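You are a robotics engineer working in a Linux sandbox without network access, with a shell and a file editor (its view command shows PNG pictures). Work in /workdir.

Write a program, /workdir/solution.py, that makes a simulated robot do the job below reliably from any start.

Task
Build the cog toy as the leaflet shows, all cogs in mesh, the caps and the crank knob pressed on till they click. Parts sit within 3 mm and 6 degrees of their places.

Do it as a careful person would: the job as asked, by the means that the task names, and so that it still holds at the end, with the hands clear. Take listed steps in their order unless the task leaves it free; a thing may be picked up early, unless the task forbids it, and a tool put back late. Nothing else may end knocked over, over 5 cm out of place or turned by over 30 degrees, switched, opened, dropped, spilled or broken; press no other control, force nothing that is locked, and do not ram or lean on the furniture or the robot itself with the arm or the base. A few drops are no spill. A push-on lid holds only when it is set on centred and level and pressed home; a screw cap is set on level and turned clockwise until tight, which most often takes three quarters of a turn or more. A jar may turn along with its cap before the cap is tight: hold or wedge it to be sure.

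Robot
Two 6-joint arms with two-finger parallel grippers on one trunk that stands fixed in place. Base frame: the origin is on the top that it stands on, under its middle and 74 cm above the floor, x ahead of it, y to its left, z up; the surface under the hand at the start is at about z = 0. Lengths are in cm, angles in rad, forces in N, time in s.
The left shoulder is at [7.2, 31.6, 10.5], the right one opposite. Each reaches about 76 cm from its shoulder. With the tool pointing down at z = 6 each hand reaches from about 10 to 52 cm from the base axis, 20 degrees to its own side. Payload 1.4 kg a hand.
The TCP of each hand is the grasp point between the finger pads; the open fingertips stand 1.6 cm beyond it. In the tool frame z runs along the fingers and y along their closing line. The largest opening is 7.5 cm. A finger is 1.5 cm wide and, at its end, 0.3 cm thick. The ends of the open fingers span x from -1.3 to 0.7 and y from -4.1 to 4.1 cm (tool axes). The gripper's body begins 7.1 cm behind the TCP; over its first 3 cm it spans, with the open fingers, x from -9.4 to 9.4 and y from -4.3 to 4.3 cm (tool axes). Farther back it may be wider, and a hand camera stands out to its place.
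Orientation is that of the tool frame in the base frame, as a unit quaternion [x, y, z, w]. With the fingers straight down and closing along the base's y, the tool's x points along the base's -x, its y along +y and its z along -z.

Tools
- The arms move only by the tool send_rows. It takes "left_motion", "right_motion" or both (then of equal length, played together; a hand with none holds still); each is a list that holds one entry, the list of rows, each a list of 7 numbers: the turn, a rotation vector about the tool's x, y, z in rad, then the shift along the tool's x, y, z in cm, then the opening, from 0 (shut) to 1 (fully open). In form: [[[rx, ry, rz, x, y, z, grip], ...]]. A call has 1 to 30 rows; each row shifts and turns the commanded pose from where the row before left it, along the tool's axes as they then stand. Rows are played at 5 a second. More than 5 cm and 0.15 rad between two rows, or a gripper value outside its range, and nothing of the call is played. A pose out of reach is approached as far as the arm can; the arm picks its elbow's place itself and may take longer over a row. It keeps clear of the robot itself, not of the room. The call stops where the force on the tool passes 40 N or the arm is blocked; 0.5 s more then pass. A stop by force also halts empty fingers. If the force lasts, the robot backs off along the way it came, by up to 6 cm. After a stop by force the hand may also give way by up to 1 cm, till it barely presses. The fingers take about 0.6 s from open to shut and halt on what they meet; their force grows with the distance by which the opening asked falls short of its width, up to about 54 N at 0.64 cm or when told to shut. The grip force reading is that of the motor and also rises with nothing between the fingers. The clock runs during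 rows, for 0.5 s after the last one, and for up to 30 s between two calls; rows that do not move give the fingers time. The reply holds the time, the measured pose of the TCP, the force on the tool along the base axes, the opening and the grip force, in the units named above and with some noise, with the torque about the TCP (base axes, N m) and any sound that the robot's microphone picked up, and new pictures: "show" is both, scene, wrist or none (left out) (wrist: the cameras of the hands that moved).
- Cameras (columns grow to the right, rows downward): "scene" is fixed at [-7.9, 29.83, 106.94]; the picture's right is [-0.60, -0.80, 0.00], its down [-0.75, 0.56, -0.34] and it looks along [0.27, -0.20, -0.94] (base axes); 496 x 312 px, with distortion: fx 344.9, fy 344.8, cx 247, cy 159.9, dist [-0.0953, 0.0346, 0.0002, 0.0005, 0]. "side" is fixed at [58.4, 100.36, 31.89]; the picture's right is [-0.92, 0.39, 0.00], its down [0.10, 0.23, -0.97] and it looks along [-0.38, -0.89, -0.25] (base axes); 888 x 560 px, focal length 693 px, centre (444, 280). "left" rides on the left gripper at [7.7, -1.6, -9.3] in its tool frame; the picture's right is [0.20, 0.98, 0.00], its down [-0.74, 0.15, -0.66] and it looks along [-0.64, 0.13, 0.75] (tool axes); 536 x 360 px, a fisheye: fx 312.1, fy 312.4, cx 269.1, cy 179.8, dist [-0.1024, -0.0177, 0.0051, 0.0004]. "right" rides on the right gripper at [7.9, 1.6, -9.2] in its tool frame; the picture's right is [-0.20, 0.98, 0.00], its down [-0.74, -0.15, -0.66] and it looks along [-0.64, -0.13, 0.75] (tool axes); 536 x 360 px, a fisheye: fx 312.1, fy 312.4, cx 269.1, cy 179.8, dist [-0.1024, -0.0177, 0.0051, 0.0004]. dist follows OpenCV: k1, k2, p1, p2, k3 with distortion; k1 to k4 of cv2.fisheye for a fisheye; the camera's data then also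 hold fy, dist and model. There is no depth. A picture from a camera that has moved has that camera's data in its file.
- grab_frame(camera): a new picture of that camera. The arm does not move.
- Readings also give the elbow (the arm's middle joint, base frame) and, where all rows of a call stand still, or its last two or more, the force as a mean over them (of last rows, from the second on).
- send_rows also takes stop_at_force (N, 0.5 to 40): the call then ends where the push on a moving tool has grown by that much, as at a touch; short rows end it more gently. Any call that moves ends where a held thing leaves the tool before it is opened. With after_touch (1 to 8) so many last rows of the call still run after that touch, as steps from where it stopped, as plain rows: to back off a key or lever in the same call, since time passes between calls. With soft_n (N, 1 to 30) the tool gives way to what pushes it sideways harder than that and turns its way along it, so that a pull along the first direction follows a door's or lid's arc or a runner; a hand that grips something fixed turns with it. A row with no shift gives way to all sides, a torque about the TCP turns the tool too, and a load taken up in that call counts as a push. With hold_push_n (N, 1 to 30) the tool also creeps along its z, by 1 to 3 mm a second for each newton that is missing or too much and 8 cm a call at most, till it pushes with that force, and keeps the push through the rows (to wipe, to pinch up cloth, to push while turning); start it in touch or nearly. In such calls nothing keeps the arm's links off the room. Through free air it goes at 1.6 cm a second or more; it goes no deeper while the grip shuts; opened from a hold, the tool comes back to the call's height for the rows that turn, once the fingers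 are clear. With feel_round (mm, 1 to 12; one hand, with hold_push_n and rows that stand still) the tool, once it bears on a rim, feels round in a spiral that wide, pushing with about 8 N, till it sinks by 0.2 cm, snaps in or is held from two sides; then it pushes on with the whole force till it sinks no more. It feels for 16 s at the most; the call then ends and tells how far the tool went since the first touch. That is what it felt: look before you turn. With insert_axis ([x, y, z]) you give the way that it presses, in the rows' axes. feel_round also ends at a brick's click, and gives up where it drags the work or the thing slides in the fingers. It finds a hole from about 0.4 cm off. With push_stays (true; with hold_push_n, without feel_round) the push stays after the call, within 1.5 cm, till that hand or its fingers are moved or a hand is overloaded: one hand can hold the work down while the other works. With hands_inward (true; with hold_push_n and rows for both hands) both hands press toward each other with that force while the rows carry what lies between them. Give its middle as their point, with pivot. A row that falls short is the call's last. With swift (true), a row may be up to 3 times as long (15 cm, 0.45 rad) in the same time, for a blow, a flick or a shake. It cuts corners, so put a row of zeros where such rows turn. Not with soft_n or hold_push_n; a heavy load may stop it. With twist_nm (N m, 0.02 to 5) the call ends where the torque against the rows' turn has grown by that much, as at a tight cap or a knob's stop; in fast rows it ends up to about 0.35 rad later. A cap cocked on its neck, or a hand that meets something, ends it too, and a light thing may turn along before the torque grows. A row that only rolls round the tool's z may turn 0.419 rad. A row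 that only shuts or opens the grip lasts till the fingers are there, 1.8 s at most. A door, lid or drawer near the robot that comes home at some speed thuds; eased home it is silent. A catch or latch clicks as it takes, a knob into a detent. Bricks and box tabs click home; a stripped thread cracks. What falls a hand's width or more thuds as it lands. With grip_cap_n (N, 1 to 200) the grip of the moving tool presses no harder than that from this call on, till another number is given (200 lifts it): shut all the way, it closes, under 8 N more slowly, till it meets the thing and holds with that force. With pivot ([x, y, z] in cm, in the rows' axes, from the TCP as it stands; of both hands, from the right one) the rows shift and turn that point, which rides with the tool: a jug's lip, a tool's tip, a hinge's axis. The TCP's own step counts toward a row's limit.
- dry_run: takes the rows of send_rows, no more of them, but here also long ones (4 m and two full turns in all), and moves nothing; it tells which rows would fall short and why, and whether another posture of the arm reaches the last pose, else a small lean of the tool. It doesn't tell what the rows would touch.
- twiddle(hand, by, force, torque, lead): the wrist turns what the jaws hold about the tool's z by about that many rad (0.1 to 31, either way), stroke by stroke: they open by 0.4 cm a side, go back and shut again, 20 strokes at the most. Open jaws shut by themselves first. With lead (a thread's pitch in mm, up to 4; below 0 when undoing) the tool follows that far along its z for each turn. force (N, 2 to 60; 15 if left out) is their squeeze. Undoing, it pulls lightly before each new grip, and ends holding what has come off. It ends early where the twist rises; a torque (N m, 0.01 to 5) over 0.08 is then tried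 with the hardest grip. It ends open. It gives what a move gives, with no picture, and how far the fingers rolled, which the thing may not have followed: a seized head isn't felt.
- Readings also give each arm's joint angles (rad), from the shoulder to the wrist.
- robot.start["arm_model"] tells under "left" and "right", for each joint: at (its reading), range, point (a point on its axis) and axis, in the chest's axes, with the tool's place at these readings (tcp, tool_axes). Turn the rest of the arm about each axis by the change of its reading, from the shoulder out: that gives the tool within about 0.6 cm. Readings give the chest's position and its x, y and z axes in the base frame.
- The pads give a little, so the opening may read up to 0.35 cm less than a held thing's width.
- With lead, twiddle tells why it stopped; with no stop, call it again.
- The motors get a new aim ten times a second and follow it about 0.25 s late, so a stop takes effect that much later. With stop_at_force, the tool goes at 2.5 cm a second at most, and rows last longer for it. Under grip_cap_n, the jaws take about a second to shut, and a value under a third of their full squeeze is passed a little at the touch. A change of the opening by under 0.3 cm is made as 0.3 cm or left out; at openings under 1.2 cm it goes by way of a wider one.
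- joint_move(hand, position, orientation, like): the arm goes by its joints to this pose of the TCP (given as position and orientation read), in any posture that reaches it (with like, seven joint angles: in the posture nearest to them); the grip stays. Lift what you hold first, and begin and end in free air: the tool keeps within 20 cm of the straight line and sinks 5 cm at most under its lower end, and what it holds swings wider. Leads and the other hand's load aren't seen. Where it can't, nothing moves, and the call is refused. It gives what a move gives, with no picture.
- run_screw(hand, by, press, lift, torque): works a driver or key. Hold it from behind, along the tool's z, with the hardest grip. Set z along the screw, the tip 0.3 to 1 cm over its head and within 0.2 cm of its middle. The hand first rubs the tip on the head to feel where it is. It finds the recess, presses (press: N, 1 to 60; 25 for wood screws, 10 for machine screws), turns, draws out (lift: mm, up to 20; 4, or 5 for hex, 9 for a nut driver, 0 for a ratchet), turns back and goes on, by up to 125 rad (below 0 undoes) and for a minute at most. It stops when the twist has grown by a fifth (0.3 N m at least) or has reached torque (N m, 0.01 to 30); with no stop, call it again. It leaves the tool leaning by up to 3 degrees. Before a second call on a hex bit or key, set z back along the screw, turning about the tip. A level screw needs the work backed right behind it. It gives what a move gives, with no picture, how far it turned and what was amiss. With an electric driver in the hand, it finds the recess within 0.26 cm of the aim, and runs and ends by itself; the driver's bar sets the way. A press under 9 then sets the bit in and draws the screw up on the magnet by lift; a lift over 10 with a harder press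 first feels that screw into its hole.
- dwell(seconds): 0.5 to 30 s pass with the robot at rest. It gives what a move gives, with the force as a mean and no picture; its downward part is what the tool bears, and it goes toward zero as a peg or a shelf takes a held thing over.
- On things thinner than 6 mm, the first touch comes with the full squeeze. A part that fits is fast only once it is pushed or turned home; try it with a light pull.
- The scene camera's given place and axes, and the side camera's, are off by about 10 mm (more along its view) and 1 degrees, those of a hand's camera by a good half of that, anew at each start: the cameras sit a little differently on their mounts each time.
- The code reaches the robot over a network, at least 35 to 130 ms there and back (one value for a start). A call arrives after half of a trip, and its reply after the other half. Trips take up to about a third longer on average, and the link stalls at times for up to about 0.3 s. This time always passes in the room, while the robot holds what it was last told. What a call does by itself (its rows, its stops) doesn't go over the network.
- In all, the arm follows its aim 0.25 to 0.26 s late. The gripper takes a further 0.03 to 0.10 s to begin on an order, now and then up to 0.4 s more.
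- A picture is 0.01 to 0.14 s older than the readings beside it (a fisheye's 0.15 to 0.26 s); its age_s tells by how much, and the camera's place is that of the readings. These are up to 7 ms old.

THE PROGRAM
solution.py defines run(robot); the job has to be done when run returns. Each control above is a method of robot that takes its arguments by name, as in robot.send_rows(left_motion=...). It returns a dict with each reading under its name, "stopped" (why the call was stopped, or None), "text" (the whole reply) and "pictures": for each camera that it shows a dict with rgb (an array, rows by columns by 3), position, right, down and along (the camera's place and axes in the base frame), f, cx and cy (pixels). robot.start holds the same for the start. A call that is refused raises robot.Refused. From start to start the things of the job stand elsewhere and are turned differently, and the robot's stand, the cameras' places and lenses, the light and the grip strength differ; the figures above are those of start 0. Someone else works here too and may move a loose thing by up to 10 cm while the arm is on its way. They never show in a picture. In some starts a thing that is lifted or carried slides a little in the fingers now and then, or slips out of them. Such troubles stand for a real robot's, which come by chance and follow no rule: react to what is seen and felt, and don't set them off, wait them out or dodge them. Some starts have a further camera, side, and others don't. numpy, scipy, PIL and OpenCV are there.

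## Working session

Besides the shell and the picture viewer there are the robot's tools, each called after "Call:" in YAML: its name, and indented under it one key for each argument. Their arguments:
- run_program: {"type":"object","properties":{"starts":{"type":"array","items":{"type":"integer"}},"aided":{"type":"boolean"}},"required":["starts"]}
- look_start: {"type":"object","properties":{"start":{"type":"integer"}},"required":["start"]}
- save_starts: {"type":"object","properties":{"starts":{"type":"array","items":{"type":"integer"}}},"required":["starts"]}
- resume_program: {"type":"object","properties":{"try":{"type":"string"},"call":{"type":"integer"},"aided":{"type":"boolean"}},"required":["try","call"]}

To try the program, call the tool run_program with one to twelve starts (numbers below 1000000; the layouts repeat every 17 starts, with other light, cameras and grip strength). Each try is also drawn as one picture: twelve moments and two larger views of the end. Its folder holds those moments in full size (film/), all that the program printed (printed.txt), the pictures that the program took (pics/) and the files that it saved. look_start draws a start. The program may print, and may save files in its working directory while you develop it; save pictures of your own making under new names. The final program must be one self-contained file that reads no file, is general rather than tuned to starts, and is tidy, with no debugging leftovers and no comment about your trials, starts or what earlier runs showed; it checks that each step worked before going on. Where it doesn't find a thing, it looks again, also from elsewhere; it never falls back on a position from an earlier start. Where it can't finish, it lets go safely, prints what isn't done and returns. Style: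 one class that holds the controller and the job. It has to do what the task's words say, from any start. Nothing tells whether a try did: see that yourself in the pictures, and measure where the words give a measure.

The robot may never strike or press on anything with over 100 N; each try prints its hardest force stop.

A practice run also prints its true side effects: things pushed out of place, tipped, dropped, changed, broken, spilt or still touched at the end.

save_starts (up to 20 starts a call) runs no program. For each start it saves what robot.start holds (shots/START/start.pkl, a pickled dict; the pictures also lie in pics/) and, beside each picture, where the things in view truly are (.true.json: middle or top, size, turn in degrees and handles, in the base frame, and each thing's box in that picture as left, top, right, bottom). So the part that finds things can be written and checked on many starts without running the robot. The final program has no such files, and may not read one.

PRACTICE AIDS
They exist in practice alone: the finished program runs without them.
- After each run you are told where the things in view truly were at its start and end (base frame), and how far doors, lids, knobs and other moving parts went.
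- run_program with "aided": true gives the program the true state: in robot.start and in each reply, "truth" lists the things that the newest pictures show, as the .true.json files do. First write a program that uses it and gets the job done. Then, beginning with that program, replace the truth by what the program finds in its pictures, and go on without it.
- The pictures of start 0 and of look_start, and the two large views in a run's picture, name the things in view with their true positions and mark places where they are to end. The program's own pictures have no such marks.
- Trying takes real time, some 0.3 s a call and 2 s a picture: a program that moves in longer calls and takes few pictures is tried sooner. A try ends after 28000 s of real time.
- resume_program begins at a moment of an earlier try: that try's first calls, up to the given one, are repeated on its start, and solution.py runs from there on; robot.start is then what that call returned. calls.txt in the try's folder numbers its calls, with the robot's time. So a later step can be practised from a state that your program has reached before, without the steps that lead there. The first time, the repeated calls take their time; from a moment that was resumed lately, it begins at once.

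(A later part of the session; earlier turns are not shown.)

```bash
cd /workdir/src; cat b_ctrl.py
```

```text
class CogToy:
    """The controller of both arms and the job. A step that fails raises RuntimeError."""

    def __init__(self, robot):
        self.robot = robot
        self.hands = [self.new_hand(robot.start, name, index)
                      for index, name in enumerate(('left', 'right'))]
        self.stand = np.zeros(6)
        self.errors = np.array([ERROR_MEAN, ERROR_MEAN])
        self.sightings = []
        self.models = {**{kind: model(kind) for kind in KINDS}, 'board': board_model()}
        self.parts = []
        self.last_seen = {}
        self.board = None
        self.leaflet = None
        self.table = None
        self.furniture = self.map_furniture()
        self.reply = None
        self.clicks = 0
        self.take_readings(robot.start)

    # ------------------------------------------------------------ readings and calibration

    @staticmethod
    def new_hand(start, name, index):
        arm, side = start['arm_model'][name], 1 if name == 'right' else -1
        signs = np.array([side, 1, 1, 1, side, side])
        return Record(name=name, index=index, side=side, signs=signs,
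                      foot=np.add(arm['point'][0], start['chest position']) * (1, 1, 0),
                      limits=np.sort((np.array(arm['range'])[JOINTS].T - JOINT_ZERO) * signs, 0),
                      angles=None, play=np.zeros(6), grip=1., chroma=None,
                      mount=None, tips=None, held=None, tried=[])

    def take_readings(self, reply):
        self.reply = reply
        self.clicks += any(sound in str(reply.get('heard')) for sound in ('snap', 'click'))
        for hand in self.hands:
            angles = (np.array(reply[hand.name + '_joint angles'])[JOINTS] - JOINT_ZERO) * hand.signs
            if hand.angles is not None:
                hand.play = (hand.play + (angles - hand.angles) / .003).clip(-1, 1)
            turn = Rotation.from_quat(reply[hand.name + '_orientation']).as_rotvec()
            hand.angles, hand.reading = angles, pose(reply[hand.name + '_position'], turn)
            hand.opening = reply[hand.name + '_opening']
            if hand.held:
                hand.held.pose = self.tool(hand) @ hand.held.in_hand

    def bend(self, index, torques, play):
        """How far the joints truly stand from their readings."""
        errors = self.errors[index]
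        return errors[..., 0, :] + errors[..., 2, :] * torques + errors[..., 3, :] * play

    def true_pose(self, hand, angles, play=0):
        angles = angles + self.bend(hand.index, gravity_torques(angles), play)
        return pose(self.stand[:3], self.stand[3:]) @ forward(hand.foot, angles)

    def tool(self, hand):
        """Where the hand truly is."""
        rest = inv(forward(hand.foot, hand.angles)) @ hand.reading
        return self.true_pose(hand, hand.angles, hand.play) @ rest

    def angles_for(self, hand, tool, play=0, rounds=2):
        """The joint readings at which the hand truly has this pose."""
        true = angles = inverse(hand.foot, inv(pose(self.stand[:3], self.stand[3:])) @ tool)
        for _ in range(rounds):
            angles = true - self.bend(hand.index, gravity_torques(np.nan_to_num(angles)), play)
        return angles

    def camera_of(self, shot, change=np.zeros((3, 6))):
        """Where a hand camera truly was, if need be with stand, joints and mount changed."""
        stand, mount = self.stand + change[0], self.errors[shot.index, 1] + change[2]
        angles = shot.angles + self.bend(shot.index, shot.torques, shot.play) + change[1]
        return (pose(stand[:3], stand[3:]) @ forward(shot.foot, angles) @ shot.mount
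                @ pose(mount[..., :3], mount[..., 3:]))

    def in_hand_pixels(self, hand, points, change=np.zeros(6)):
        mount = self.errors[hand.index, 1] + change
        return project(hand.lens, apply(inv(hand.mount @ pose(mount[:3], mount[3:])), points))

    def note(self, view, found, mark, frame):
        """Keeps a fit, which put a landmark at this pose, for the calibration."""
        covariance = found.covariance + view_noise(view, frame)
        self.sightings.append(Record(
            **vars(view.shot), seen=inv(view.camera) @ frame, offset=found.offset,
            whiten=np.linalg.cholesky(inv(covariance)).T, mark=mark))

    def calibrate(self, rounds, views):
        """Adjusts the arms' errors and the landmarks to all sightings and to the fingertips,
        and then the places of these views."""
        marks = list({id(each.mark): each.mark for each in self.sightings}.values())
        spread = np.r_[STAND_SPREAD, ERROR_SPREAD.ravel(), ERROR_SPREAD.ravel(),
                       np.tile((20, 20, 1), len(marks))]
        for _ in range(rounds):
            normal, gradient = np.diag(spread ** -2.), np.zeros(len(spread))
            gradient[:54] = np.r_[self.stand, (self.errors - ERROR_MEAN).ravel()] / spread[:54] ** 2
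            terms = [self.fingertip_terms(hand) for hand in self.hands if hand.tips is not None]
            for columns, rows, misfit in terms + self.sighting_terms(marks):
                normal[np.ix_(columns, columns)] += rows.T @ rows
                gradient[columns] += rows.T @ misfit
            step = -np.linalg.solve(normal, gradient)
            self.stand = self.stand + step[:6]
            self.errors = self.errors + step[6:54].reshape(2, 4, 6)
            for mark, (x, y, yaw) in zip(marks, step[54:].reshape(-1, 3)):
                mark.pose = moved(mark.pose, np.array([x, y, 0, 0, 0, yaw]))
        for view in views:
            view.camera = self.camera_of(view.shot)

    def fingertip_terms(self, hand):
        tips = finger_corners(FULL_OPENING)[:, 0, 0] + np.outer((1, -1), (0, .06, 0))
        misfit = np.array([(self.in_hand_pixels(hand, tips, change) - hand.tips).ravel() / .7
                           for change in 1e-5 * np.eye(7)[:, 1:]])
        return 12 + 24 * hand.index + np.arange(6), (misfit[1:] - misfit[0]).T / 1e-5, misfit[0]

    def sighting_terms(self, marks):
        if not self.sightings:
            return []
        each = Record(**{key: np.array([getattr(one, key) for one in self.sightings])
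                         for key in vars(self.sightings[0]) if key != 'mark'})
        places = np.array([one.mark.pose for one in self.sightings])
        gaps = np.stack([gap(places, self.camera_of(each, change.reshape(3, 6)) @ each.seen)
                         for change in 1e-5 * np.eye(19)[:, 1:]], -1)
        slopes = each.whiten @ (gaps[..., 1:] - gaps[..., :1]) / 1e-5
        misfit = (each.whiten @ (gaps[..., :1] - each.offset[..., None]))[..., 0]
        joints = slopes[..., 6:12]
        rows = np.concatenate([slopes, joints * each.torques[:, None], joints * each.play[:, None],
                               each.whiten[..., [0, 1, 5]]], -1)
        size = (misfit ** 2).sum(1)
        trust = (1 + size / max(8, 3 * np.median(size))) ** -.5
        first = {id(mark): 54 + 3 * number for number, mark in enumerate(marks)}
        return [(np.r_[:6, 6 + 24 * one.index + np.arange(24), first[id(one.mark)] + np.arange(3)],
                 rows[i] * trust[i], misfit[i] * trust[i]) for i, one in enumerate(self.sightings)]

    # ------------------------------------------------------------ what is in the way

    def map_furniture(self):
        """A map of the heights of the robot's own stand, of the leaflet and of the wall. What
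        lies beyond the table counts as a low step."""
        ground = np.zeros(MAP_SIZE, np.float32)
        if self.table is not None:
            stamp(ground, self.table, .6)
            ground = .6 - ground
        stamp(ground, circle(5.5), 6.8)
        stamp(ground, circle(4.2), 11.5)
        stamp(ground, np.vstack([circle(2.2), circle(2.2) - (18, 0)]), 60)
        for hand in self.hands:
            stamp(ground, circle(4.2) + hand.foot[:2], 14)
            stamp(ground, np.array([(-1, -1), (-1, 1), (1, 1), (1, -1)]) * (3.8, 10.4) + hand.foot[:2], .6)
        if self.leaflet is not None:
            cells = np.dstack(np.indices(MAP_SIZE)[::-1]) * CELL + MAP_CORNER - self.leaflet[:2, 3]
            behind, along = np.moveaxis(cells @ self.leaflet[:2, :2], 2, 0)
            slope = ((behind + .8) / np.tan(LEAFLET.lean)).clip(0, 29)
            ground += np.where(behind > LEAFLET.wall, 80,
                               slope * (np.abs(along) < LEAFLET.width / 2 + 1.5))
        return ground

    def heights(self, without=None):
        """A map of how high all things stand, each a little wider than it is. Of the part that
        is left out, only a crank pin stays."""
        ground = self.furniture.copy()
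        bodies = [(body, part.pose) for part in self.loose_parts() for body in solids(self.models[part.kind])
                  if part is not without or body.at.any()]
        if self.board:
            rim = board_outline() + .3 * np.sign(board_outline())
            stamp(ground, apply(self.board.pose, np.c_[rim, 0 * rim[:, 0]]), BOARD.height)
            bodies += [(body, self.board.pose) for body in self.toy()[1:]]
        for body, frame in bodies:
            stamp(ground, apply(frame, drum(body, .5)), apply(frame, drum(body))[:, 2].max())
        return ground

    def room(self, hand, angles, ground, opening, load=None):
        """The least height to spare under the hand, and under what it carries, at these readings."""
        points = hand_points(opening)
        if load:
            spec = KINDS[load.kind]
            rims = np.array([(x * size, y * size, z) for x, y in circle(spec.radius, 12)
                             for size, z in ((1, 0), (1, spec.height), (.6, 0), (.2, 0))])
            points = np.vstack([points, np.c_[apply(load.in_hand, rims), np.zeros(len(rims))]])
        angles = angles + self.bend(hand.index, gravity_torques(angles), 0)
        stand = pose(self.stand[:3], self.stand[3:])
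        frames = [stand @ frame for frame in joint_frames(hand.foot, angles)]
        spots = apply(frames[-1], points[:, :3]) - points[:, 3:] * UP
        spots = np.concatenate([spots, wrist_points(frames)], -2)
        return (spots[..., 2] - height_at(ground, spots)).min(-1)

    @staticmethod
    def leeway(hand, angles):
        """How far the tightest joint is from its limit."""
        return np.nan_to_num(np.minimum(angles - hand.limits[0], hand.limits[1] - angles).min(-1),
                             nan=-1)

    # ------------------------------------------------------------ moving

    @staticmethod
    def rows(hand, readings, still=0):
        """The rows that take a hand through these poses, as its readings would tell them."""
        poses = np.concatenate([hand.reading[None], np.reshape(readings, (-1, 4, 4))])
        steps = gap(inv(poses[:-1]) @ poses[1:], np.eye(4))
        steps = np.vstack([np.roll(steps, 3, 1), np.zeros((still, 6))])
        return [[*map(float, step), float(hand.grip)] for step in steps]

    def reaches(self, hand, path):
        """Asks the robot whether it would follow these joint angles."""
        rows = self.rows(hand, forward(hand.foot, path[::-(len(path) // 30 + 1)][::-1]))
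        reply = self.robot.dry_run(**{hand.name + '_motion': [rows]})
        if 'short' in reply['text']:  #dbg
            self.log('  dry', len(rows), reply['text'])  #dbg
        return f'{hand.name} hand would fall short' not in reply

    def play_rows(self, hand, readings=(), still=0, **options):
        """Takes the hand through these poses, and tells why it stopped short, if it did."""
        rows = self.rows(hand, readings, still)
        batches = np.array_split(np.arange(len(rows)), -(-len(rows) // 30))
        for batch in batches:
            show = options.get('show', 'none') if batch is batches[-1] else 'none'
            self.take_readings(self.robot.send_rows(
                **{hand.name + '_motion': [[rows[i] for i in batch]], **options, 'show': show}))
            self.log_reply(hand)  #dbg
            stopped = self.reply['stopped'] or next((key for key in self.reply if 'reach' in key), None)
            if hand.held and stopped:
                self.take_readings(self.robot.dwell(seconds=.8))
                self.log_reply(hand)  #dbg
            if hand.held and hand.opening < KINDS[hand.held.kind].width - .9:
                part, hand.held = hand.held, None
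                self.forget(part)
                raise RuntimeError(f'the {part.kind} slipped out of the fingers')
            if stopped:
                return stopped
        return None

    def joint_path(self, hand, stops):
        """Joint angles from where the hand is through these stops, a row apart."""
        path = [hand.angles]
        for stop in stops:
            poses = forward(hand.foot, np.linspace(path[-1], stop, 9))
            steps = gap(poses[1:], poses[:-1])
            rows = 8 * max(norm(steps[:, :3], axis=1).max() / 4, norm(steps[:, 3:], axis=1).max() / .13)
            path += list(np.linspace(path[-1], stop, int(rows) + 2)[1:])
        return np.array(path[1:])

    def stance(self, hand, bearing, reach=20., height=14., tilt=5., roll=0.):
        """A pose told from the arm's foot; bearing and roll in degrees toward the other arm."""
        return (pose(hand.foot) @ about('z', hand.side * bearing * DEG) @ pose((reach, 0, height))
                @ about('y', -tilt * DEG) @ about('z', hand.side * roll * DEG) @ about('y', np.pi))

    def overhead(self, hand, angles, height):
        """Joint angles above these, high enough to cross the table."""
        tool = self.true_pose(hand, angles)
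        rise = max(0., height - tool[2, 3])
        outward = np.array([np.cos(angles[0]), np.sin(angles[0]), 0])
        steps = np.array([(*(-pull * outward[:2]), rise, *(lean * np.cross(outward, UP)))
                          for pull in (0, 2, 4, 7) for lean in np.arange(0, 41, 5) * DEG])
        options = self.angles_for(hand, moved(tool, steps))
        fine = self.leeway(hand, options) > 3 * DEG
        return options[fine.argmax()] if fine.any() else angles

    def travel(self, hand, goal, tucked=False, below=0., **options):
        """Goes to a pose by the shortest of a few ways that keeps clear of all things, if the
        hand can then go on so far below it."""
        there, lowest = self.angles_for(hand, raised(goal, np.array([0, -below])))
        if self.leeway(hand, there) < 0:
            raise RuntimeError('a pose is out of reach')
        folded = self.angles_for(hand, self.stance(hand, 0))
        ways = [] if tucked else [[there]]
        for height in (TRANSIT, TRANSIT + 3):
            up, down = (self.overhead(hand, angles, height) for angles in (hand.angles, there))
            tucks = [np.r_[angles[0], folded[1:5], angles[5]] for angles in (up, down)]
            ways += [[up, there], [down, there], [up, down, there], [up, tucks[0], there],
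                     [up, *tucks, down, there]][3 * tucked:]
        ground, opening = self.heights().clip(2), max(hand.opening, hand.grip * FULL_OPENING)
        enough = min(1.2, *self.room(hand, np.array([hand.angles, there]), ground, opening, hand.held) - .15)
        best = Record(spare=min(enough, 0) - .4, path=None)
        for way in ways:
            path = self.joint_path(hand, way)
            between = np.linspace([hand.angles, *path[:-1]], path, 4)[1:]
            spare = self.room(hand, between, ground, opening, hand.held).min()
            if spare > best.spare + .1 and self.reaches(hand, np.vstack([path, lowest])):
                best = Record(spare=spare, path=path)
            if best.spare >= enough:
                break
        self.log('travel', hand.name, goal[:3, 3], 'way', len(way), 'rows', best.path is not None and len(best.path), round(best.spare, 2), round(enough, 2))  #dbg
        if best.path is None:
            raise RuntimeError('there is no clear way')
        stopped = self.play_rows(hand, forward(hand.foot, best.path), **options)
        if stopped:
            raise RuntimeError(stopped)

    def glide(self, hand, goal, stride=1., **options):
        """Goes to a pose along a straight line."""
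        here = self.tool(hand)
        step = gap(goal, here)
        count = int(max(norm(step[:3]) / stride, norm(step[3:]) / .1)) + 1
        poses = moved(here, np.outer(np.arange(1, count + 1) / count, step))
        angles = self.angles_for(hand, poses, hand.play)
        if self.leeway(hand, angles).min() < -8 * DEG:
            raise RuntimeError('a pose is out of reach')
        angles = angles.clip(hand.limits[0] + .01, hand.limits[1] - .01)
        stopped = self.play_rows(hand, forward(hand.foot, angles), **{'still': 1, **options})
        miss = gap(self.tool(hand), goal)  #dbg
        self.log('  glide', step[:3], 'miss', miss[:3], miss[3:] / DEG, 'F', self.reply[hand.name + '_force'])  #dbg
        if stopped:
            raise RuntimeError(stopped)

    def close_in(self, hand, goal, heights, within):
        """Comes down to a pose by these heights, working off what friction leaves it aside."""
        for height in heights:
            self.glide(hand, raised(goal, height))
        for _ in range(3):
            miss = gap(self.tool(hand), goal)
            if norm(miss[:2]) < within:
                break
            self.glide(hand, raised(goal, min(miss[2], heights[-1])))

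    def sink(self, hand, depth):
        """Lowers the hand gently and tells how far it fell short; then it barely presses."""
        goal = raised(self.tool(hand), -depth)
        self.glide(hand, goal, .3, still=2)
        short = self.tool(hand)[2, 3] - goal[2, 3]
        if short > .55:
            self.glide(hand, raised(self.tool(hand), short - .35))
        return short

    def feel(self, hand):
        """Feels for the hole in a spiral, pushing lightly straight down."""
        down = [float(each) for each in -self.tool(hand)[2, :3]]
        self.play_rows(hand, still=5, hold_push_n=6, feel_round=5, insert_axis=down)

    def press(self, hand):
        """Pushes down ever harder till there is a click, and eases off; tells whether there was."""
        clicks, wound = self.clicks, 0.
        while self.clicks == clicks and wound < 9 and self.reply[hand.name + '_force'][2] < 28:
            goal = raised(self.tool(hand), -1.2 if wound else -2.2)
            self.glide(hand, goal, .4, still=2)
            wound += max(self.tool(hand)[2, 3] - goal[2, 3], .1)
        self.glide(hand, raised(self.tool(hand), max(wound - .35, 0)))
        return self.clicks > clicks

    def set_grip(self, hand, opening):
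        hand.grip = float(np.clip(opening / FULL_OPENING, 0, 1))
        self.play_rows(hand, still=1)

    def park(self, hand):
        goal = self.stance(hand, -45, 19)
        if norm(gap(goal, self.tool(hand))[:3]) > 4:
            self.travel(hand, goal)

    def log(self, *words):  #dbg
        print(self.robot.calls, *words, file=LOG, flush=True)  #dbg

    def log_reply(self, hand):  #dbg
        extra = {k: v for k, v in self.reply.items() if not k.startswith(('left_', 'right_', 'chest', 'right joints', 'left joints', 'stopped in')) and k not in ('text', 'pictures', 'time', 'truth') and v}  #dbg
        if extra:  #dbg
            self.log('  REPLY', extra, 'opening', hand.opening)  #dbg
```

```bash
cd /workdir/src; cat c_1look.py
```

```text
    # ------------------------------------------------------------ pictures

    def snapshot(self, hand):
        """A view from the hand's camera, with the hand at rest."""
        if hand.name not in (self.reply.get('pictures') or {}):
            self.play_rows(hand, still=1, show='wrist')
        picture = self.reply['pictures'][hand.name]
        axes = np.array([picture['right'], picture['down'], picture['along']], float).T
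        camera = pose(picture['position'], Rotation.from_matrix(axes).as_rotvec())
        shot = Record(index=hand.index, foot=hand.foot, angles=hand.angles, play=hand.play,
                      torques=gravity_torques(hand.angles),
                      mount=inv(forward(hand.foot, hand.angles)) @ camera)
        if hand.mount is None:
            hand.mount = inv(hand.reading) @ camera
            hand.lens = {key: picture[key] for key in ('f', 'fy', 'cx', 'cy', 'dist')}
        return Record(hand=hand, shot=shot, lens=hand.lens, opening=hand.opening,
                      rgb=np.float32(picture['rgb']), camera=self.camera_of(shot))

    def develop(self, view):
        """Masks the fingers and the picture's dark corners, and names the colours."""
        hand, (rows, columns) = view.hand, view.rgb.shape[:2]
        y, x = np.indices((rows, columns))
        rim = np.hypot(x - view.lens['cx'], y - view.lens['cy']) > .45 * columns
        hidden = np.uint8(rim & (view.rgb.max(2) < 20))
        pieces = [np.linspace(*finger[level:level + 2], 4).reshape(-1, 3)
                  for finger in finger_corners(view.opening) for level in range(3)]
        pieces += [np.array([(x, y + dy, z) for x, z in ((.9, -5.6), (-9, -5), (.9, -8))
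                             for dy in (0, 1.5)]) for y in np.arange(-6, 5, 1.5)]
        for piece in pieces:
            outline = cv2.convexHull(np.int32(self.in_hand_pixels(hand, piece)))
            cv2.fillConvexPoly(hidden, outline, 1)
        hidden[[0, -1]] = hidden[:, [0, -1]] = 1
        view.clear = cv2.dilate(hidden, np.ones((7, 7), np.uint8)) == 0
        view.labels = classify(view.rgb, view.clear, hand.chroma)
        return view

    def look(self, hand):
        return self.develop(self.snapshot(hand))

    def find_fingertips(self, hand, views):
        """The open fingers are what stays dark while all else goes by."""
        light = np.percentile([view.rgb.mean(2) for view in views], 70, axis=0).astype(np.float32)
        light = cv2.resize(light, None, fx=4, fy=4, interpolation=cv2.INTER_CUBIC)
        tips = []
        for finger in finger_corners(FULL_OPENING):
            tip, knee = self.in_hand_pixels(hand, finger[:2, :2].mean(1))
            corner = np.int32(4 * (tip - (55, 55))).clip(0)
            window = light[corner[1]:corner[1] + 520, corner[0]:corner[0] + 440]
            dark = np.uint8(window < np.percentile(window, (2, 70)).mean())
            _, pieces, stats, _ = cv2.connectedComponentsWithStats(dark)
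            points = np.argwhere(pieces == 1 + stats[1:, cv2.CC_STAT_AREA].argmax())[:, ::-1]
            outward = points @ unit(tip - knee)
            tips.append((points[outward > outward.max() - 4].mean(0) + corner - 1.5) / 4
                        + .5 * unit(tip - knee))
        hand.tips = np.array(tips)

    def find_furniture(self, views):
        """The table is the rectangle round the largest patch of its colour. The leaflet's foot
        is a stretch of paper with table before it and at both ends."""
        def pattern(x, y):
            beside = np.abs(y) - LEAFLET.width / 2
            return ((x > 0) & (x < 2) & (beside < 0), (x < 0) & (x > -2) & (beside < 0),
                    (np.abs(x) < 1.5) & (beside > 0) & (beside < 3))
        table = from_above(views, 0, 'table')
        patches = cv2.morphologyEx(np.uint8(table > .6), cv2.MORPH_OPEN, np.ones((5, 5), np.uint8))
        outline = max(cv2.findContours(patches, cv2.RETR_EXTERNAL, cv2.CHAIN_APPROX_SIMPLE)[0],
                      key=cv2.contourArea)
        self.table = cv2.boxPoints(cv2.minAreaRect(outline)) * 2 * CELL + MAP_CORNER
        self.log('table', self.table.round().tolist())  #dbg
        layers = [from_above(views, 0, 'white'), table, table / 2]
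        score, frame = best_rectangle(layers, pattern, np.arange(-70, 71, 2) * DEG)
        self.log('leaflet', score, frame[:2, 3], heading(frame) / DEG)  #dbg
        if score > 1.6:
            self.leaflet = frame
        self.furniture = self.map_furniture()

    # ------------------------------------------------------------ the board

    def toy(self, without=None):
        """The board's solids with those of the parts on it, in the board's frame."""
        return self.models['board'] + [body for part in self.fitted_parts() if part is not without
                                       for body in placed(self.models[part.kind], part.seat)]

    def carried(self, without=None):
        return [(self.models[hand.held.kind], hand.held.pose) for hand in self.hands
                if hand.held and hand.held is not without]

    def fit_slab(self, view, guess, covariance, widths):
        """Fits the board's outline to where the table ends."""
        toy, region = self.toy(), ~shows(view, 'table') * (1 - .5 * ~shows(view, 'wood'))
        return fit(view, toy[:1], guess, covariance, widths, (), region,
                   [(toy[1:], guess)] + self.carried())

    def fit_toy(self, view, guess, covariance, widths=(6, 3)):
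        """Fits the board with all that is on it, starting from a guess and from its outline."""
        outline = self.fit_slab(view, guess, covariance, widths)
        fits = [fit(view, self.toy(), start, covariance, fine=(6, 4, 2.5, 1.5, 1.2), others=self.carried())
                for start in [guess] + ([outline.pose] if outline else [])]
        return max(filter(None, fits), key=lambda found: found.support, default=None)

    def find_board(self, views):
        """Finds the board anew and calibrates the arms on it, from rough to fine."""
        def pattern(x, y):
            out = np.maximum(np.abs(x) - BOARD.length / 2, np.abs(y) - BOARD.width / 2)
            return out < 0, (out > 0) & (out < 3)
        colours = {'wood'} | {KINDS[part.kind].colour for part in self.fitted_parts()} - {'white', 'black'}
        layers = [from_above(views, 1.5, *colours), from_above(views, 1.5, 'table')]
        score, frame = best_rectangle(layers, pattern, np.arange(0, 180, 4) * DEG)
        if score < 1.05:
            raise RuntimeError('the board is not in sight')
        board, earlier = Record(pose=frame), self.sightings
        inner = apply(frame, np.c_[board_outline() * .8, np.full(len(board_outline()), BOARD.height)])
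        cover = [lookup(shows(view, *colours), pixels_of(view, inner)).mean() for view in views]
        good = [views[i] for i in np.argsort(cover)[::-1] if cover[i] > .12]
        for widths, slack in (((45, 30, 20, 12, 8, 5, 3), 20), ((20, 12, 8, 5, 3), 8)):
            self.sightings = list(earlier)
            for view in good:
                noise = loose(slack / 10, slack / 200) + view_noise(view, board.pose, slack)
                found = self.fit_slab(view, board.pose, noise, widths)
                if found and found.support > .7 and found.count > 30:
                    self.note(view, found, board, found.pose)
                    self.calibrate(2 * (slack > 10), views)
            self.calibrate(4, views)
        turns = [board.pose, board.pose @ about('z', np.pi)]
        fits = [[self.fit_toy(view, guess, view_noise(view, guess, 4)) for view in good] for guess in turns]
        better = np.argmax([sum(found.support for found in row if found) for row in fits])
        board.pose, self.sightings = turns[better], list(earlier)
        for view, found in zip(good, fits[better]):
            if found and found.support > .5 and found.count > 40:
                self.note(view, found, board, found.pose)
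        if len(self.sightings) < len(earlier) + 2:
            raise RuntimeError('the board could not be measured')
        self.calibrate(4, views)
        self.board = board

    def fit_seated(self, view, part, board, lift=0.):
        """Fits a part at its seat on the board, free to turn and to sit somewhat higher."""
        spec = KINDS[part.kind]
        return fit(view, self.models[part.kind], board @ part.seat,
                   loose(.05, .1 * bool(spec.teeth), .03 + lift), (10, 6, 3),
                   region=shows(view, spec.colour), others=[(self.toy(part), board)] + self.carried())

    def locate_board(self, view):
        """Where this view has the board, after reading how its cogs are turned. None if it is
        not where it was."""
        guess = self.board.pose
        noise = loose(.15, .01) + view_noise(view, guess, 2)
        found = self.fit_toy(view, guess, noise, (12, 6, 3))
        if not found:
            return None
        cogs = [part for part in self.fitted_parts() if KINDS[part.kind].teeth]
        for part in cogs:
            cog = self.fit_seated(view, part, found.pose)
            if cog and cog.support > .6 and cog.count > 40:
                turn = heading(inv(found.pose @ part.seat) @ cog.pose)
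                self.log('   ', part.kind, 'turned', round(turn / DEG, 1), round(cog.support, 2), cog.count)  #dbg
                part.seat = part.seat @ about('z', turn) @ self.best_twin(view, part, cog.pose)
        if cogs:
            found = fit(view, self.toy(), found.pose, noise, others=self.carried()) or found
        self.log('  board', round(found.support, 2), found.count, gap(found.pose, guess), np.sqrt(np.diag(found.spread))[:3])  #dbg
        if found.support < .55:
            return None
        if norm(gap(found.pose, guess) * (1, 1, 0, 0, 0, 12)) > .7:
            self.board = Record(pose=pose(found.pose[:3, 3] * (1, 1, 0), heading(found.pose) * UP))
        self.note(view, found, self.board, found.pose)
        seen = inv(view.camera) @ found.pose
        self.calibrate(1, [view])
        return view.camera @ seen

    # ------------------------------------------------------------ the loose parts

    def fitted_parts(self):
        return [part for part in self.parts if part.seat is not None]

    def loose_parts(self):
        return [part for part in self.parts if part.seat is None
                and all(part is not hand.held for hand in self.hands)]

    def forget(self, part):
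        self.parts = [other for other in self.parts if other is not part]
        self.last_seen[part.kind] = middle_of(part.kind, part.pose) * (1, 1, 0)

    def fit_part(self, view, kind, guess, odd, shift=.6, coarse=(5, 3)):
        """Fits a part that rests flat on the table or, if it is odd, anyhow."""
        turn = .15 * bool(KINDS[kind].teeth) if abs(guess[2, 2]) > .9 else .4
        noise = loose(shift, turn, .7 * odd, .25 * odd) + view_noise(view, guess, 1.5)
        found = fit(view, self.models[kind], guess, noise, coarse, region=shows(view, KINDS[kind].colour),
                    others=[(self.toy(), self.board.pose)] + self.carried())
        if found:
            found.odd = odd
        return found

    def blobs(self, view, kind, anywhere):
        """The rays toward patches of a part's colour and size; unless it may be anywhere, only
        toward those that have the bare table round them."""
        spec, eye = KINDS[kind], view.camera[:3, 3]
        patch = cv2.morphologyEx(np.uint8(shows(view, spec.colour)), cv2.MORPH_OPEN,
                                 cv2.getStructuringElement(cv2.MORPH_CROSS, (3, 3)))
        taken = [middle_of(kind, self.board.pose @ part.seat) for part in self.fitted_parts()
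                 if part.kind == kind]
        taken += [middle_of(kind, hand.held.pose) for hand in self.hands
                  if hand.held and hand.held.kind == kind]
        for outline in cv2.findContours(patch, cv2.RETR_EXTERNAL, cv2.CHAIN_APPROX_NONE)[0]:
            hull = cv2.convexHull(outline)
            size = cv2.moments(hull)
            if size['m00'] < 25:
                continue
            centre = np.array([size['m10'], size['m01']]) / size['m00']
            ray = view.camera[:3, :3] @ unproject(view.lens, centre)
            if ray[2] > -.3 or any(norm(np.cross(spot - eye, ray)) < spec.radius for spot in taken):
                continue
            spot = eye + ray * (.8 - eye[2]) / ray[2]
            thick = DISC if spec.teeth else min(spec.height, 2.5)
            area = size['m00'] * (norm(spot - eye) / view.lens['f']) ** 2
            expected = np.pi * spec.radius ** 2 * -ray[2] + 2 * spec.radius * thick * norm(ray[:2])
            filled = shows(view, spec.colour)[cv2.fillConvexPoly(0 * patch, hull, 1) > 0].mean()
            around = outline[:, 0] + 5 * unit(outline[:, 0] - centre)
            alone = (lookup(view.clear, around).mean() > .85
                     and lookup(shows(view, 'table'), around).mean() > .6)
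            if (.35 < area / expected < 2.6 and filled > (.8 if kind == 'knob' else .45)
                    and height_at(self.furniture, spot) < .5 and (alone or anywhere)):
                yield ray

    def identify(self, view, kind, ray, anywhere):
        """How a part rests along this ray: the best fit of the ways it could."""
        spec, eye = KINDS[kind], view.camera[:3, 3]
        phases = np.arange(3) * 2 * np.pi / 3 / spec.teeth if spec.teeth else [0]
        flat = [(0, 0, phase) for phase in phases]
        lying = [(yaw, np.pi / 2, 0) for yaw in np.arange(8) * np.pi / 4]
        if spec.teeth:
            other = [(0, np.pi, phase) for phase in phases]
            leaning = [(yaw, lean, phase) for yaw in np.arange(6) * np.pi / 3 for lean in (.4, .8)
                       for phase in phases]
        else:
            other, leaning = (flat if kind == 'knob' else lying), []
        rounds = [(lying if kind == 'knob' else flat, 0, False)]
        if anywhere:
            rounds += [(other, 0, False)]
            spot = apply(inv(self.board.pose), (eye + ray * (2 - eye[2]) / ray[2])[None])[0]
            near = (np.abs(spot[:2]) < np.array([BOARD.length, BOARD.width]) / 2 + spec.radius + 1).all()
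            rounds += [(rounds[0][0] + other + leaning, level, True)
                       for level in ((BOARD.height, SEAT + DISC, 0) if near else (0,))]
        best = None
        for ways, level, odd in rounds:
            for yaw, lean, phase in ways:
                guess = resting(kind, level * UP, yaw, lean) @ about('z', phase)
                spot = eye + ray * (middle_of(kind, guess)[2] - .2 - eye[2]) / ray[2]
                found = self.fit_part(view, kind, pose(spot * (1, 1, 0)) @ guess, odd)
                if found and found.share > (.4 if anywhere else .7):
                    found.score = found.support - .1 * odd
                    best = found if not best or found.score > best.score else best
            if best and best.score > .8:
                break
        return best if best and best.support > .68 else None

    def votes(self, view, part, frames):
        """What a view says for each of a part's look-alike poses: where the red cog has its pin,
        how the yellow one's pinion is turned, at which end a cap or the knob is hollow."""
        kind, spec = part.kind, KINDS[part.kind]
        toward = apply(inv(frames[0]), view.camera[None, :3, 3])[0] - spec.height / 2 * UP
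        if kind == 'red cog':
            pins = apply(frames, np.c_[circle(.12, 5) + (PIN.offset, 0), np.full(5, DISC + .5)])
            pixels = pixels_of(view, pins)
            pale = -lookup(tones(view.rgb)[..., 0], pixels).mean(1)
            things = [(self.toy(part), self.board.pose)] + self.carried(part)
            clear = (lookup(view.clear, pixels) & in_sight(
                pins.reshape(-1, 3), view.camera[:3, 3], things).reshape(-1, 5)).all(1)
            if clear.sum() < 6 or unit(toward)[2] < .5:
                return 0
            return clear * (4 * (pale - np.median(pale[clear])) - .8).clip(-.3, 1) * (15 / norm(toward)) ** 2
        if kind == 'yellow cog':
            fits = [fit(view, self.models[kind][1:2], frame, loose(.01, .005), fine=(1.5,))
                    for frame in frames[:7]]
            return np.tile([found.support if found else 0 for found in fits], 2)
        if kind not in PRESSED:
            return np.zeros(len(frames)) if spec.teeth else frames[:, 2, 2]
        end, facing = spec.height * (toward[2] > 0), abs(unit(toward)[2]) - .25
        rings = [pixels_of(view, apply(frames[0], np.c_[circle(radius, 12), np.full(12, end)]))
                 for radius in (.12, .68)]
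        if facing < 0 or not lookup(view.clear, rings[0]).all():
            return 0
        centre, rim = (np.median(lookup(view.rgb[..., 0], ring)) for ring in rings)
        hollow = np.clip((.78 - centre / (rim + 1)) * 5, -1, 1) * facing * 10 / norm(toward)
        return hollow * np.array((-1, 1) if end else (1, -1))

    def best_twin(self, view, part, frame):
        """The turn from a part's pose to the look-alike that has most votes after this view."""
        part.votes = part.votes + self.votes(view, part, frame @ twins(part.kind))
        best = part.votes.argmax()
        part.votes = np.roll(part.votes, -best)
        return twins(part.kind)[best]

    def take_sighting(self, view, part, found):
        frame = nearest_twin(part.kind, found.pose, part.pose)
        part.pose, part.odd = frame @ self.best_twin(view, part, frame), found.odd
        part.looks += found.support
        if part.mark and not found.odd and found.pose[2, 2] > .99:
            self.note(view, found, part.mark, nearest_twin(part.kind, found.pose, part.mark.pose))

    def register(self, view, lost=None):
        """Updates the list of loose parts from a view; one kind may be looked for anywhere."""
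        for part in self.loose_parts():
            middle = middle_of(part.kind, part.pose)
            pixels = pixels_of(view, middle + np.c_[circle(.5, 8), np.zeros(8)])
            if lookup(shows(view, 'table'), pixels).all() and norm(middle - view.camera[:3, 3]) < 35:
                self.log('  gone', part.kind, middle)  #dbg
                self.forget(part)
        for kind in KINDS:
            if sum(part.kind == kind for part in self.fitted_parts()) == sum(step.kind == kind for step in STEPS):
                continue
            for ray in self.blobs(view, kind, kind == lost):
                found = self.identify(view, kind, ray, kind == lost)
                if found:
                    self.take_sighting(view, self.part_at(kind, found), found)

    def drop_doubles(self):
        """Of two loose parts at one place, the less often seen is a mistake."""
        kept = []
        for part in sorted(self.loose_parts(), key=lambda part: -part.looks):
            if any(norm(middle_of(part.kind, part.pose) - middle_of(other.kind, other.pose))
                   < max(1.5, KINDS[other.kind].radius, KINDS[part.kind].radius) for other in kept):
                self.log('  double', part.kind, part.pose[:3, 3], part.looks)  #dbg
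                self.parts = [other for other in self.parts if other is not part]
            else:
                kept.append(part)

    def part_at(self, kind, found):
        """The loose part that a fit is of: a known one, or a new one."""
        middle = middle_of(kind, found.pose)
        for part in self.loose_parts():
            if part.kind == kind and norm(middle_of(kind, part.pose) - middle) < 1.9:
                return part
        level = pose(middle * (1, 1, 0), heading(found.pose) * UP)
        part = Record(kind=kind, pose=found.pose, odd=found.odd, looks=0., votes=np.zeros(len(twins(kind))),
                      mark=Record(pose=level), seat=None, in_hand=None)
        self.parts.append(part)
        self.log('  new', kind, middle, posture(found.pose), round(found.support, 2), found.odd)  #dbg
        return part

    def sweep(self, hand):
        """Views that show the hand's half of the table."""
        views, hand.grip = [], 1.
        for stance in SURVEY:
            try:
                self.travel(hand, self.stance(hand, *stance), not views, still=2, show='wrist')
                views.append(self.snapshot(hand))
            except RuntimeError:
                continue
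        self.park(hand)
        return views

    def survey(self):
        """Looks over the whole table with both hands, calibrates and lists the things."""
        views = []
        for hand in self.hands:
            own = self.sweep(hand)
            self.find_fingertips(hand, own)
            hand.chroma = table_chroma(own)
            views += own
        self.calibrate(3, views)
        for view in views:
            self.develop(view)
        self.find_board(views)
        self.find_furniture(views)
        for view in views:
            self.register(view)
        self.calibrate(3, views)
        for part in self.parts:
            if part.pose[2, 2] > .99:
                part.pose = nearest_twin(part.kind, part.mark.pose, part.pose)
        self.drop_doubles()
        self.log('survey', [(p.kind, posture(p.pose), middle_of(p.kind, p.pose)[:2].round(1).tolist(), round(float(p.looks), 1)) for p in self.parts])  #dbg
        return views  #dbg

    def views_of(self, spot, count):
        """Views of a spot from several sides, taken as they are asked for."""
        yaw, tilt, back = (each.ravel() for each in np.meshgrid(
            np.arange(12) * np.pi / 6, np.array([0, 15, 30, 45]) * DEG, (10, 14, 19)))
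        tools = pose(spot) @ about('z', yaw) @ about('y', np.pi - tilt) @ pose(np.outer(back, (.35, 0, -1)))
        hands = [hand for hand in self.hands if hand.held] or self.hands
        costs = np.array([self.effort(hand, tools, -1.5, self.heights(), FULL_OPENING, hand.held)
                          for hand in hands]) + (tilt / (25 * DEG)) ** 2 + np.abs(back - 14) / 8
        for _ in range(count):
            which, best = np.unravel_index(costs.argmin(), costs.shape)
            if not np.isfinite(costs.min()):
                return
            costs += 6 * (np.abs(wrap(yaw - yaw[best])) < 1.2)
            costs[1 - which:2 - which] += 1
            hand = hands[which]
            hand.grip = 0. if hand.held else 1.
            self.park(self.hands[1 - hand.index])
            try:
                self.travel(hand, tools[best], still=3, show='wrist')
            except RuntimeError:
                continue
            yield self.look(hand)
```

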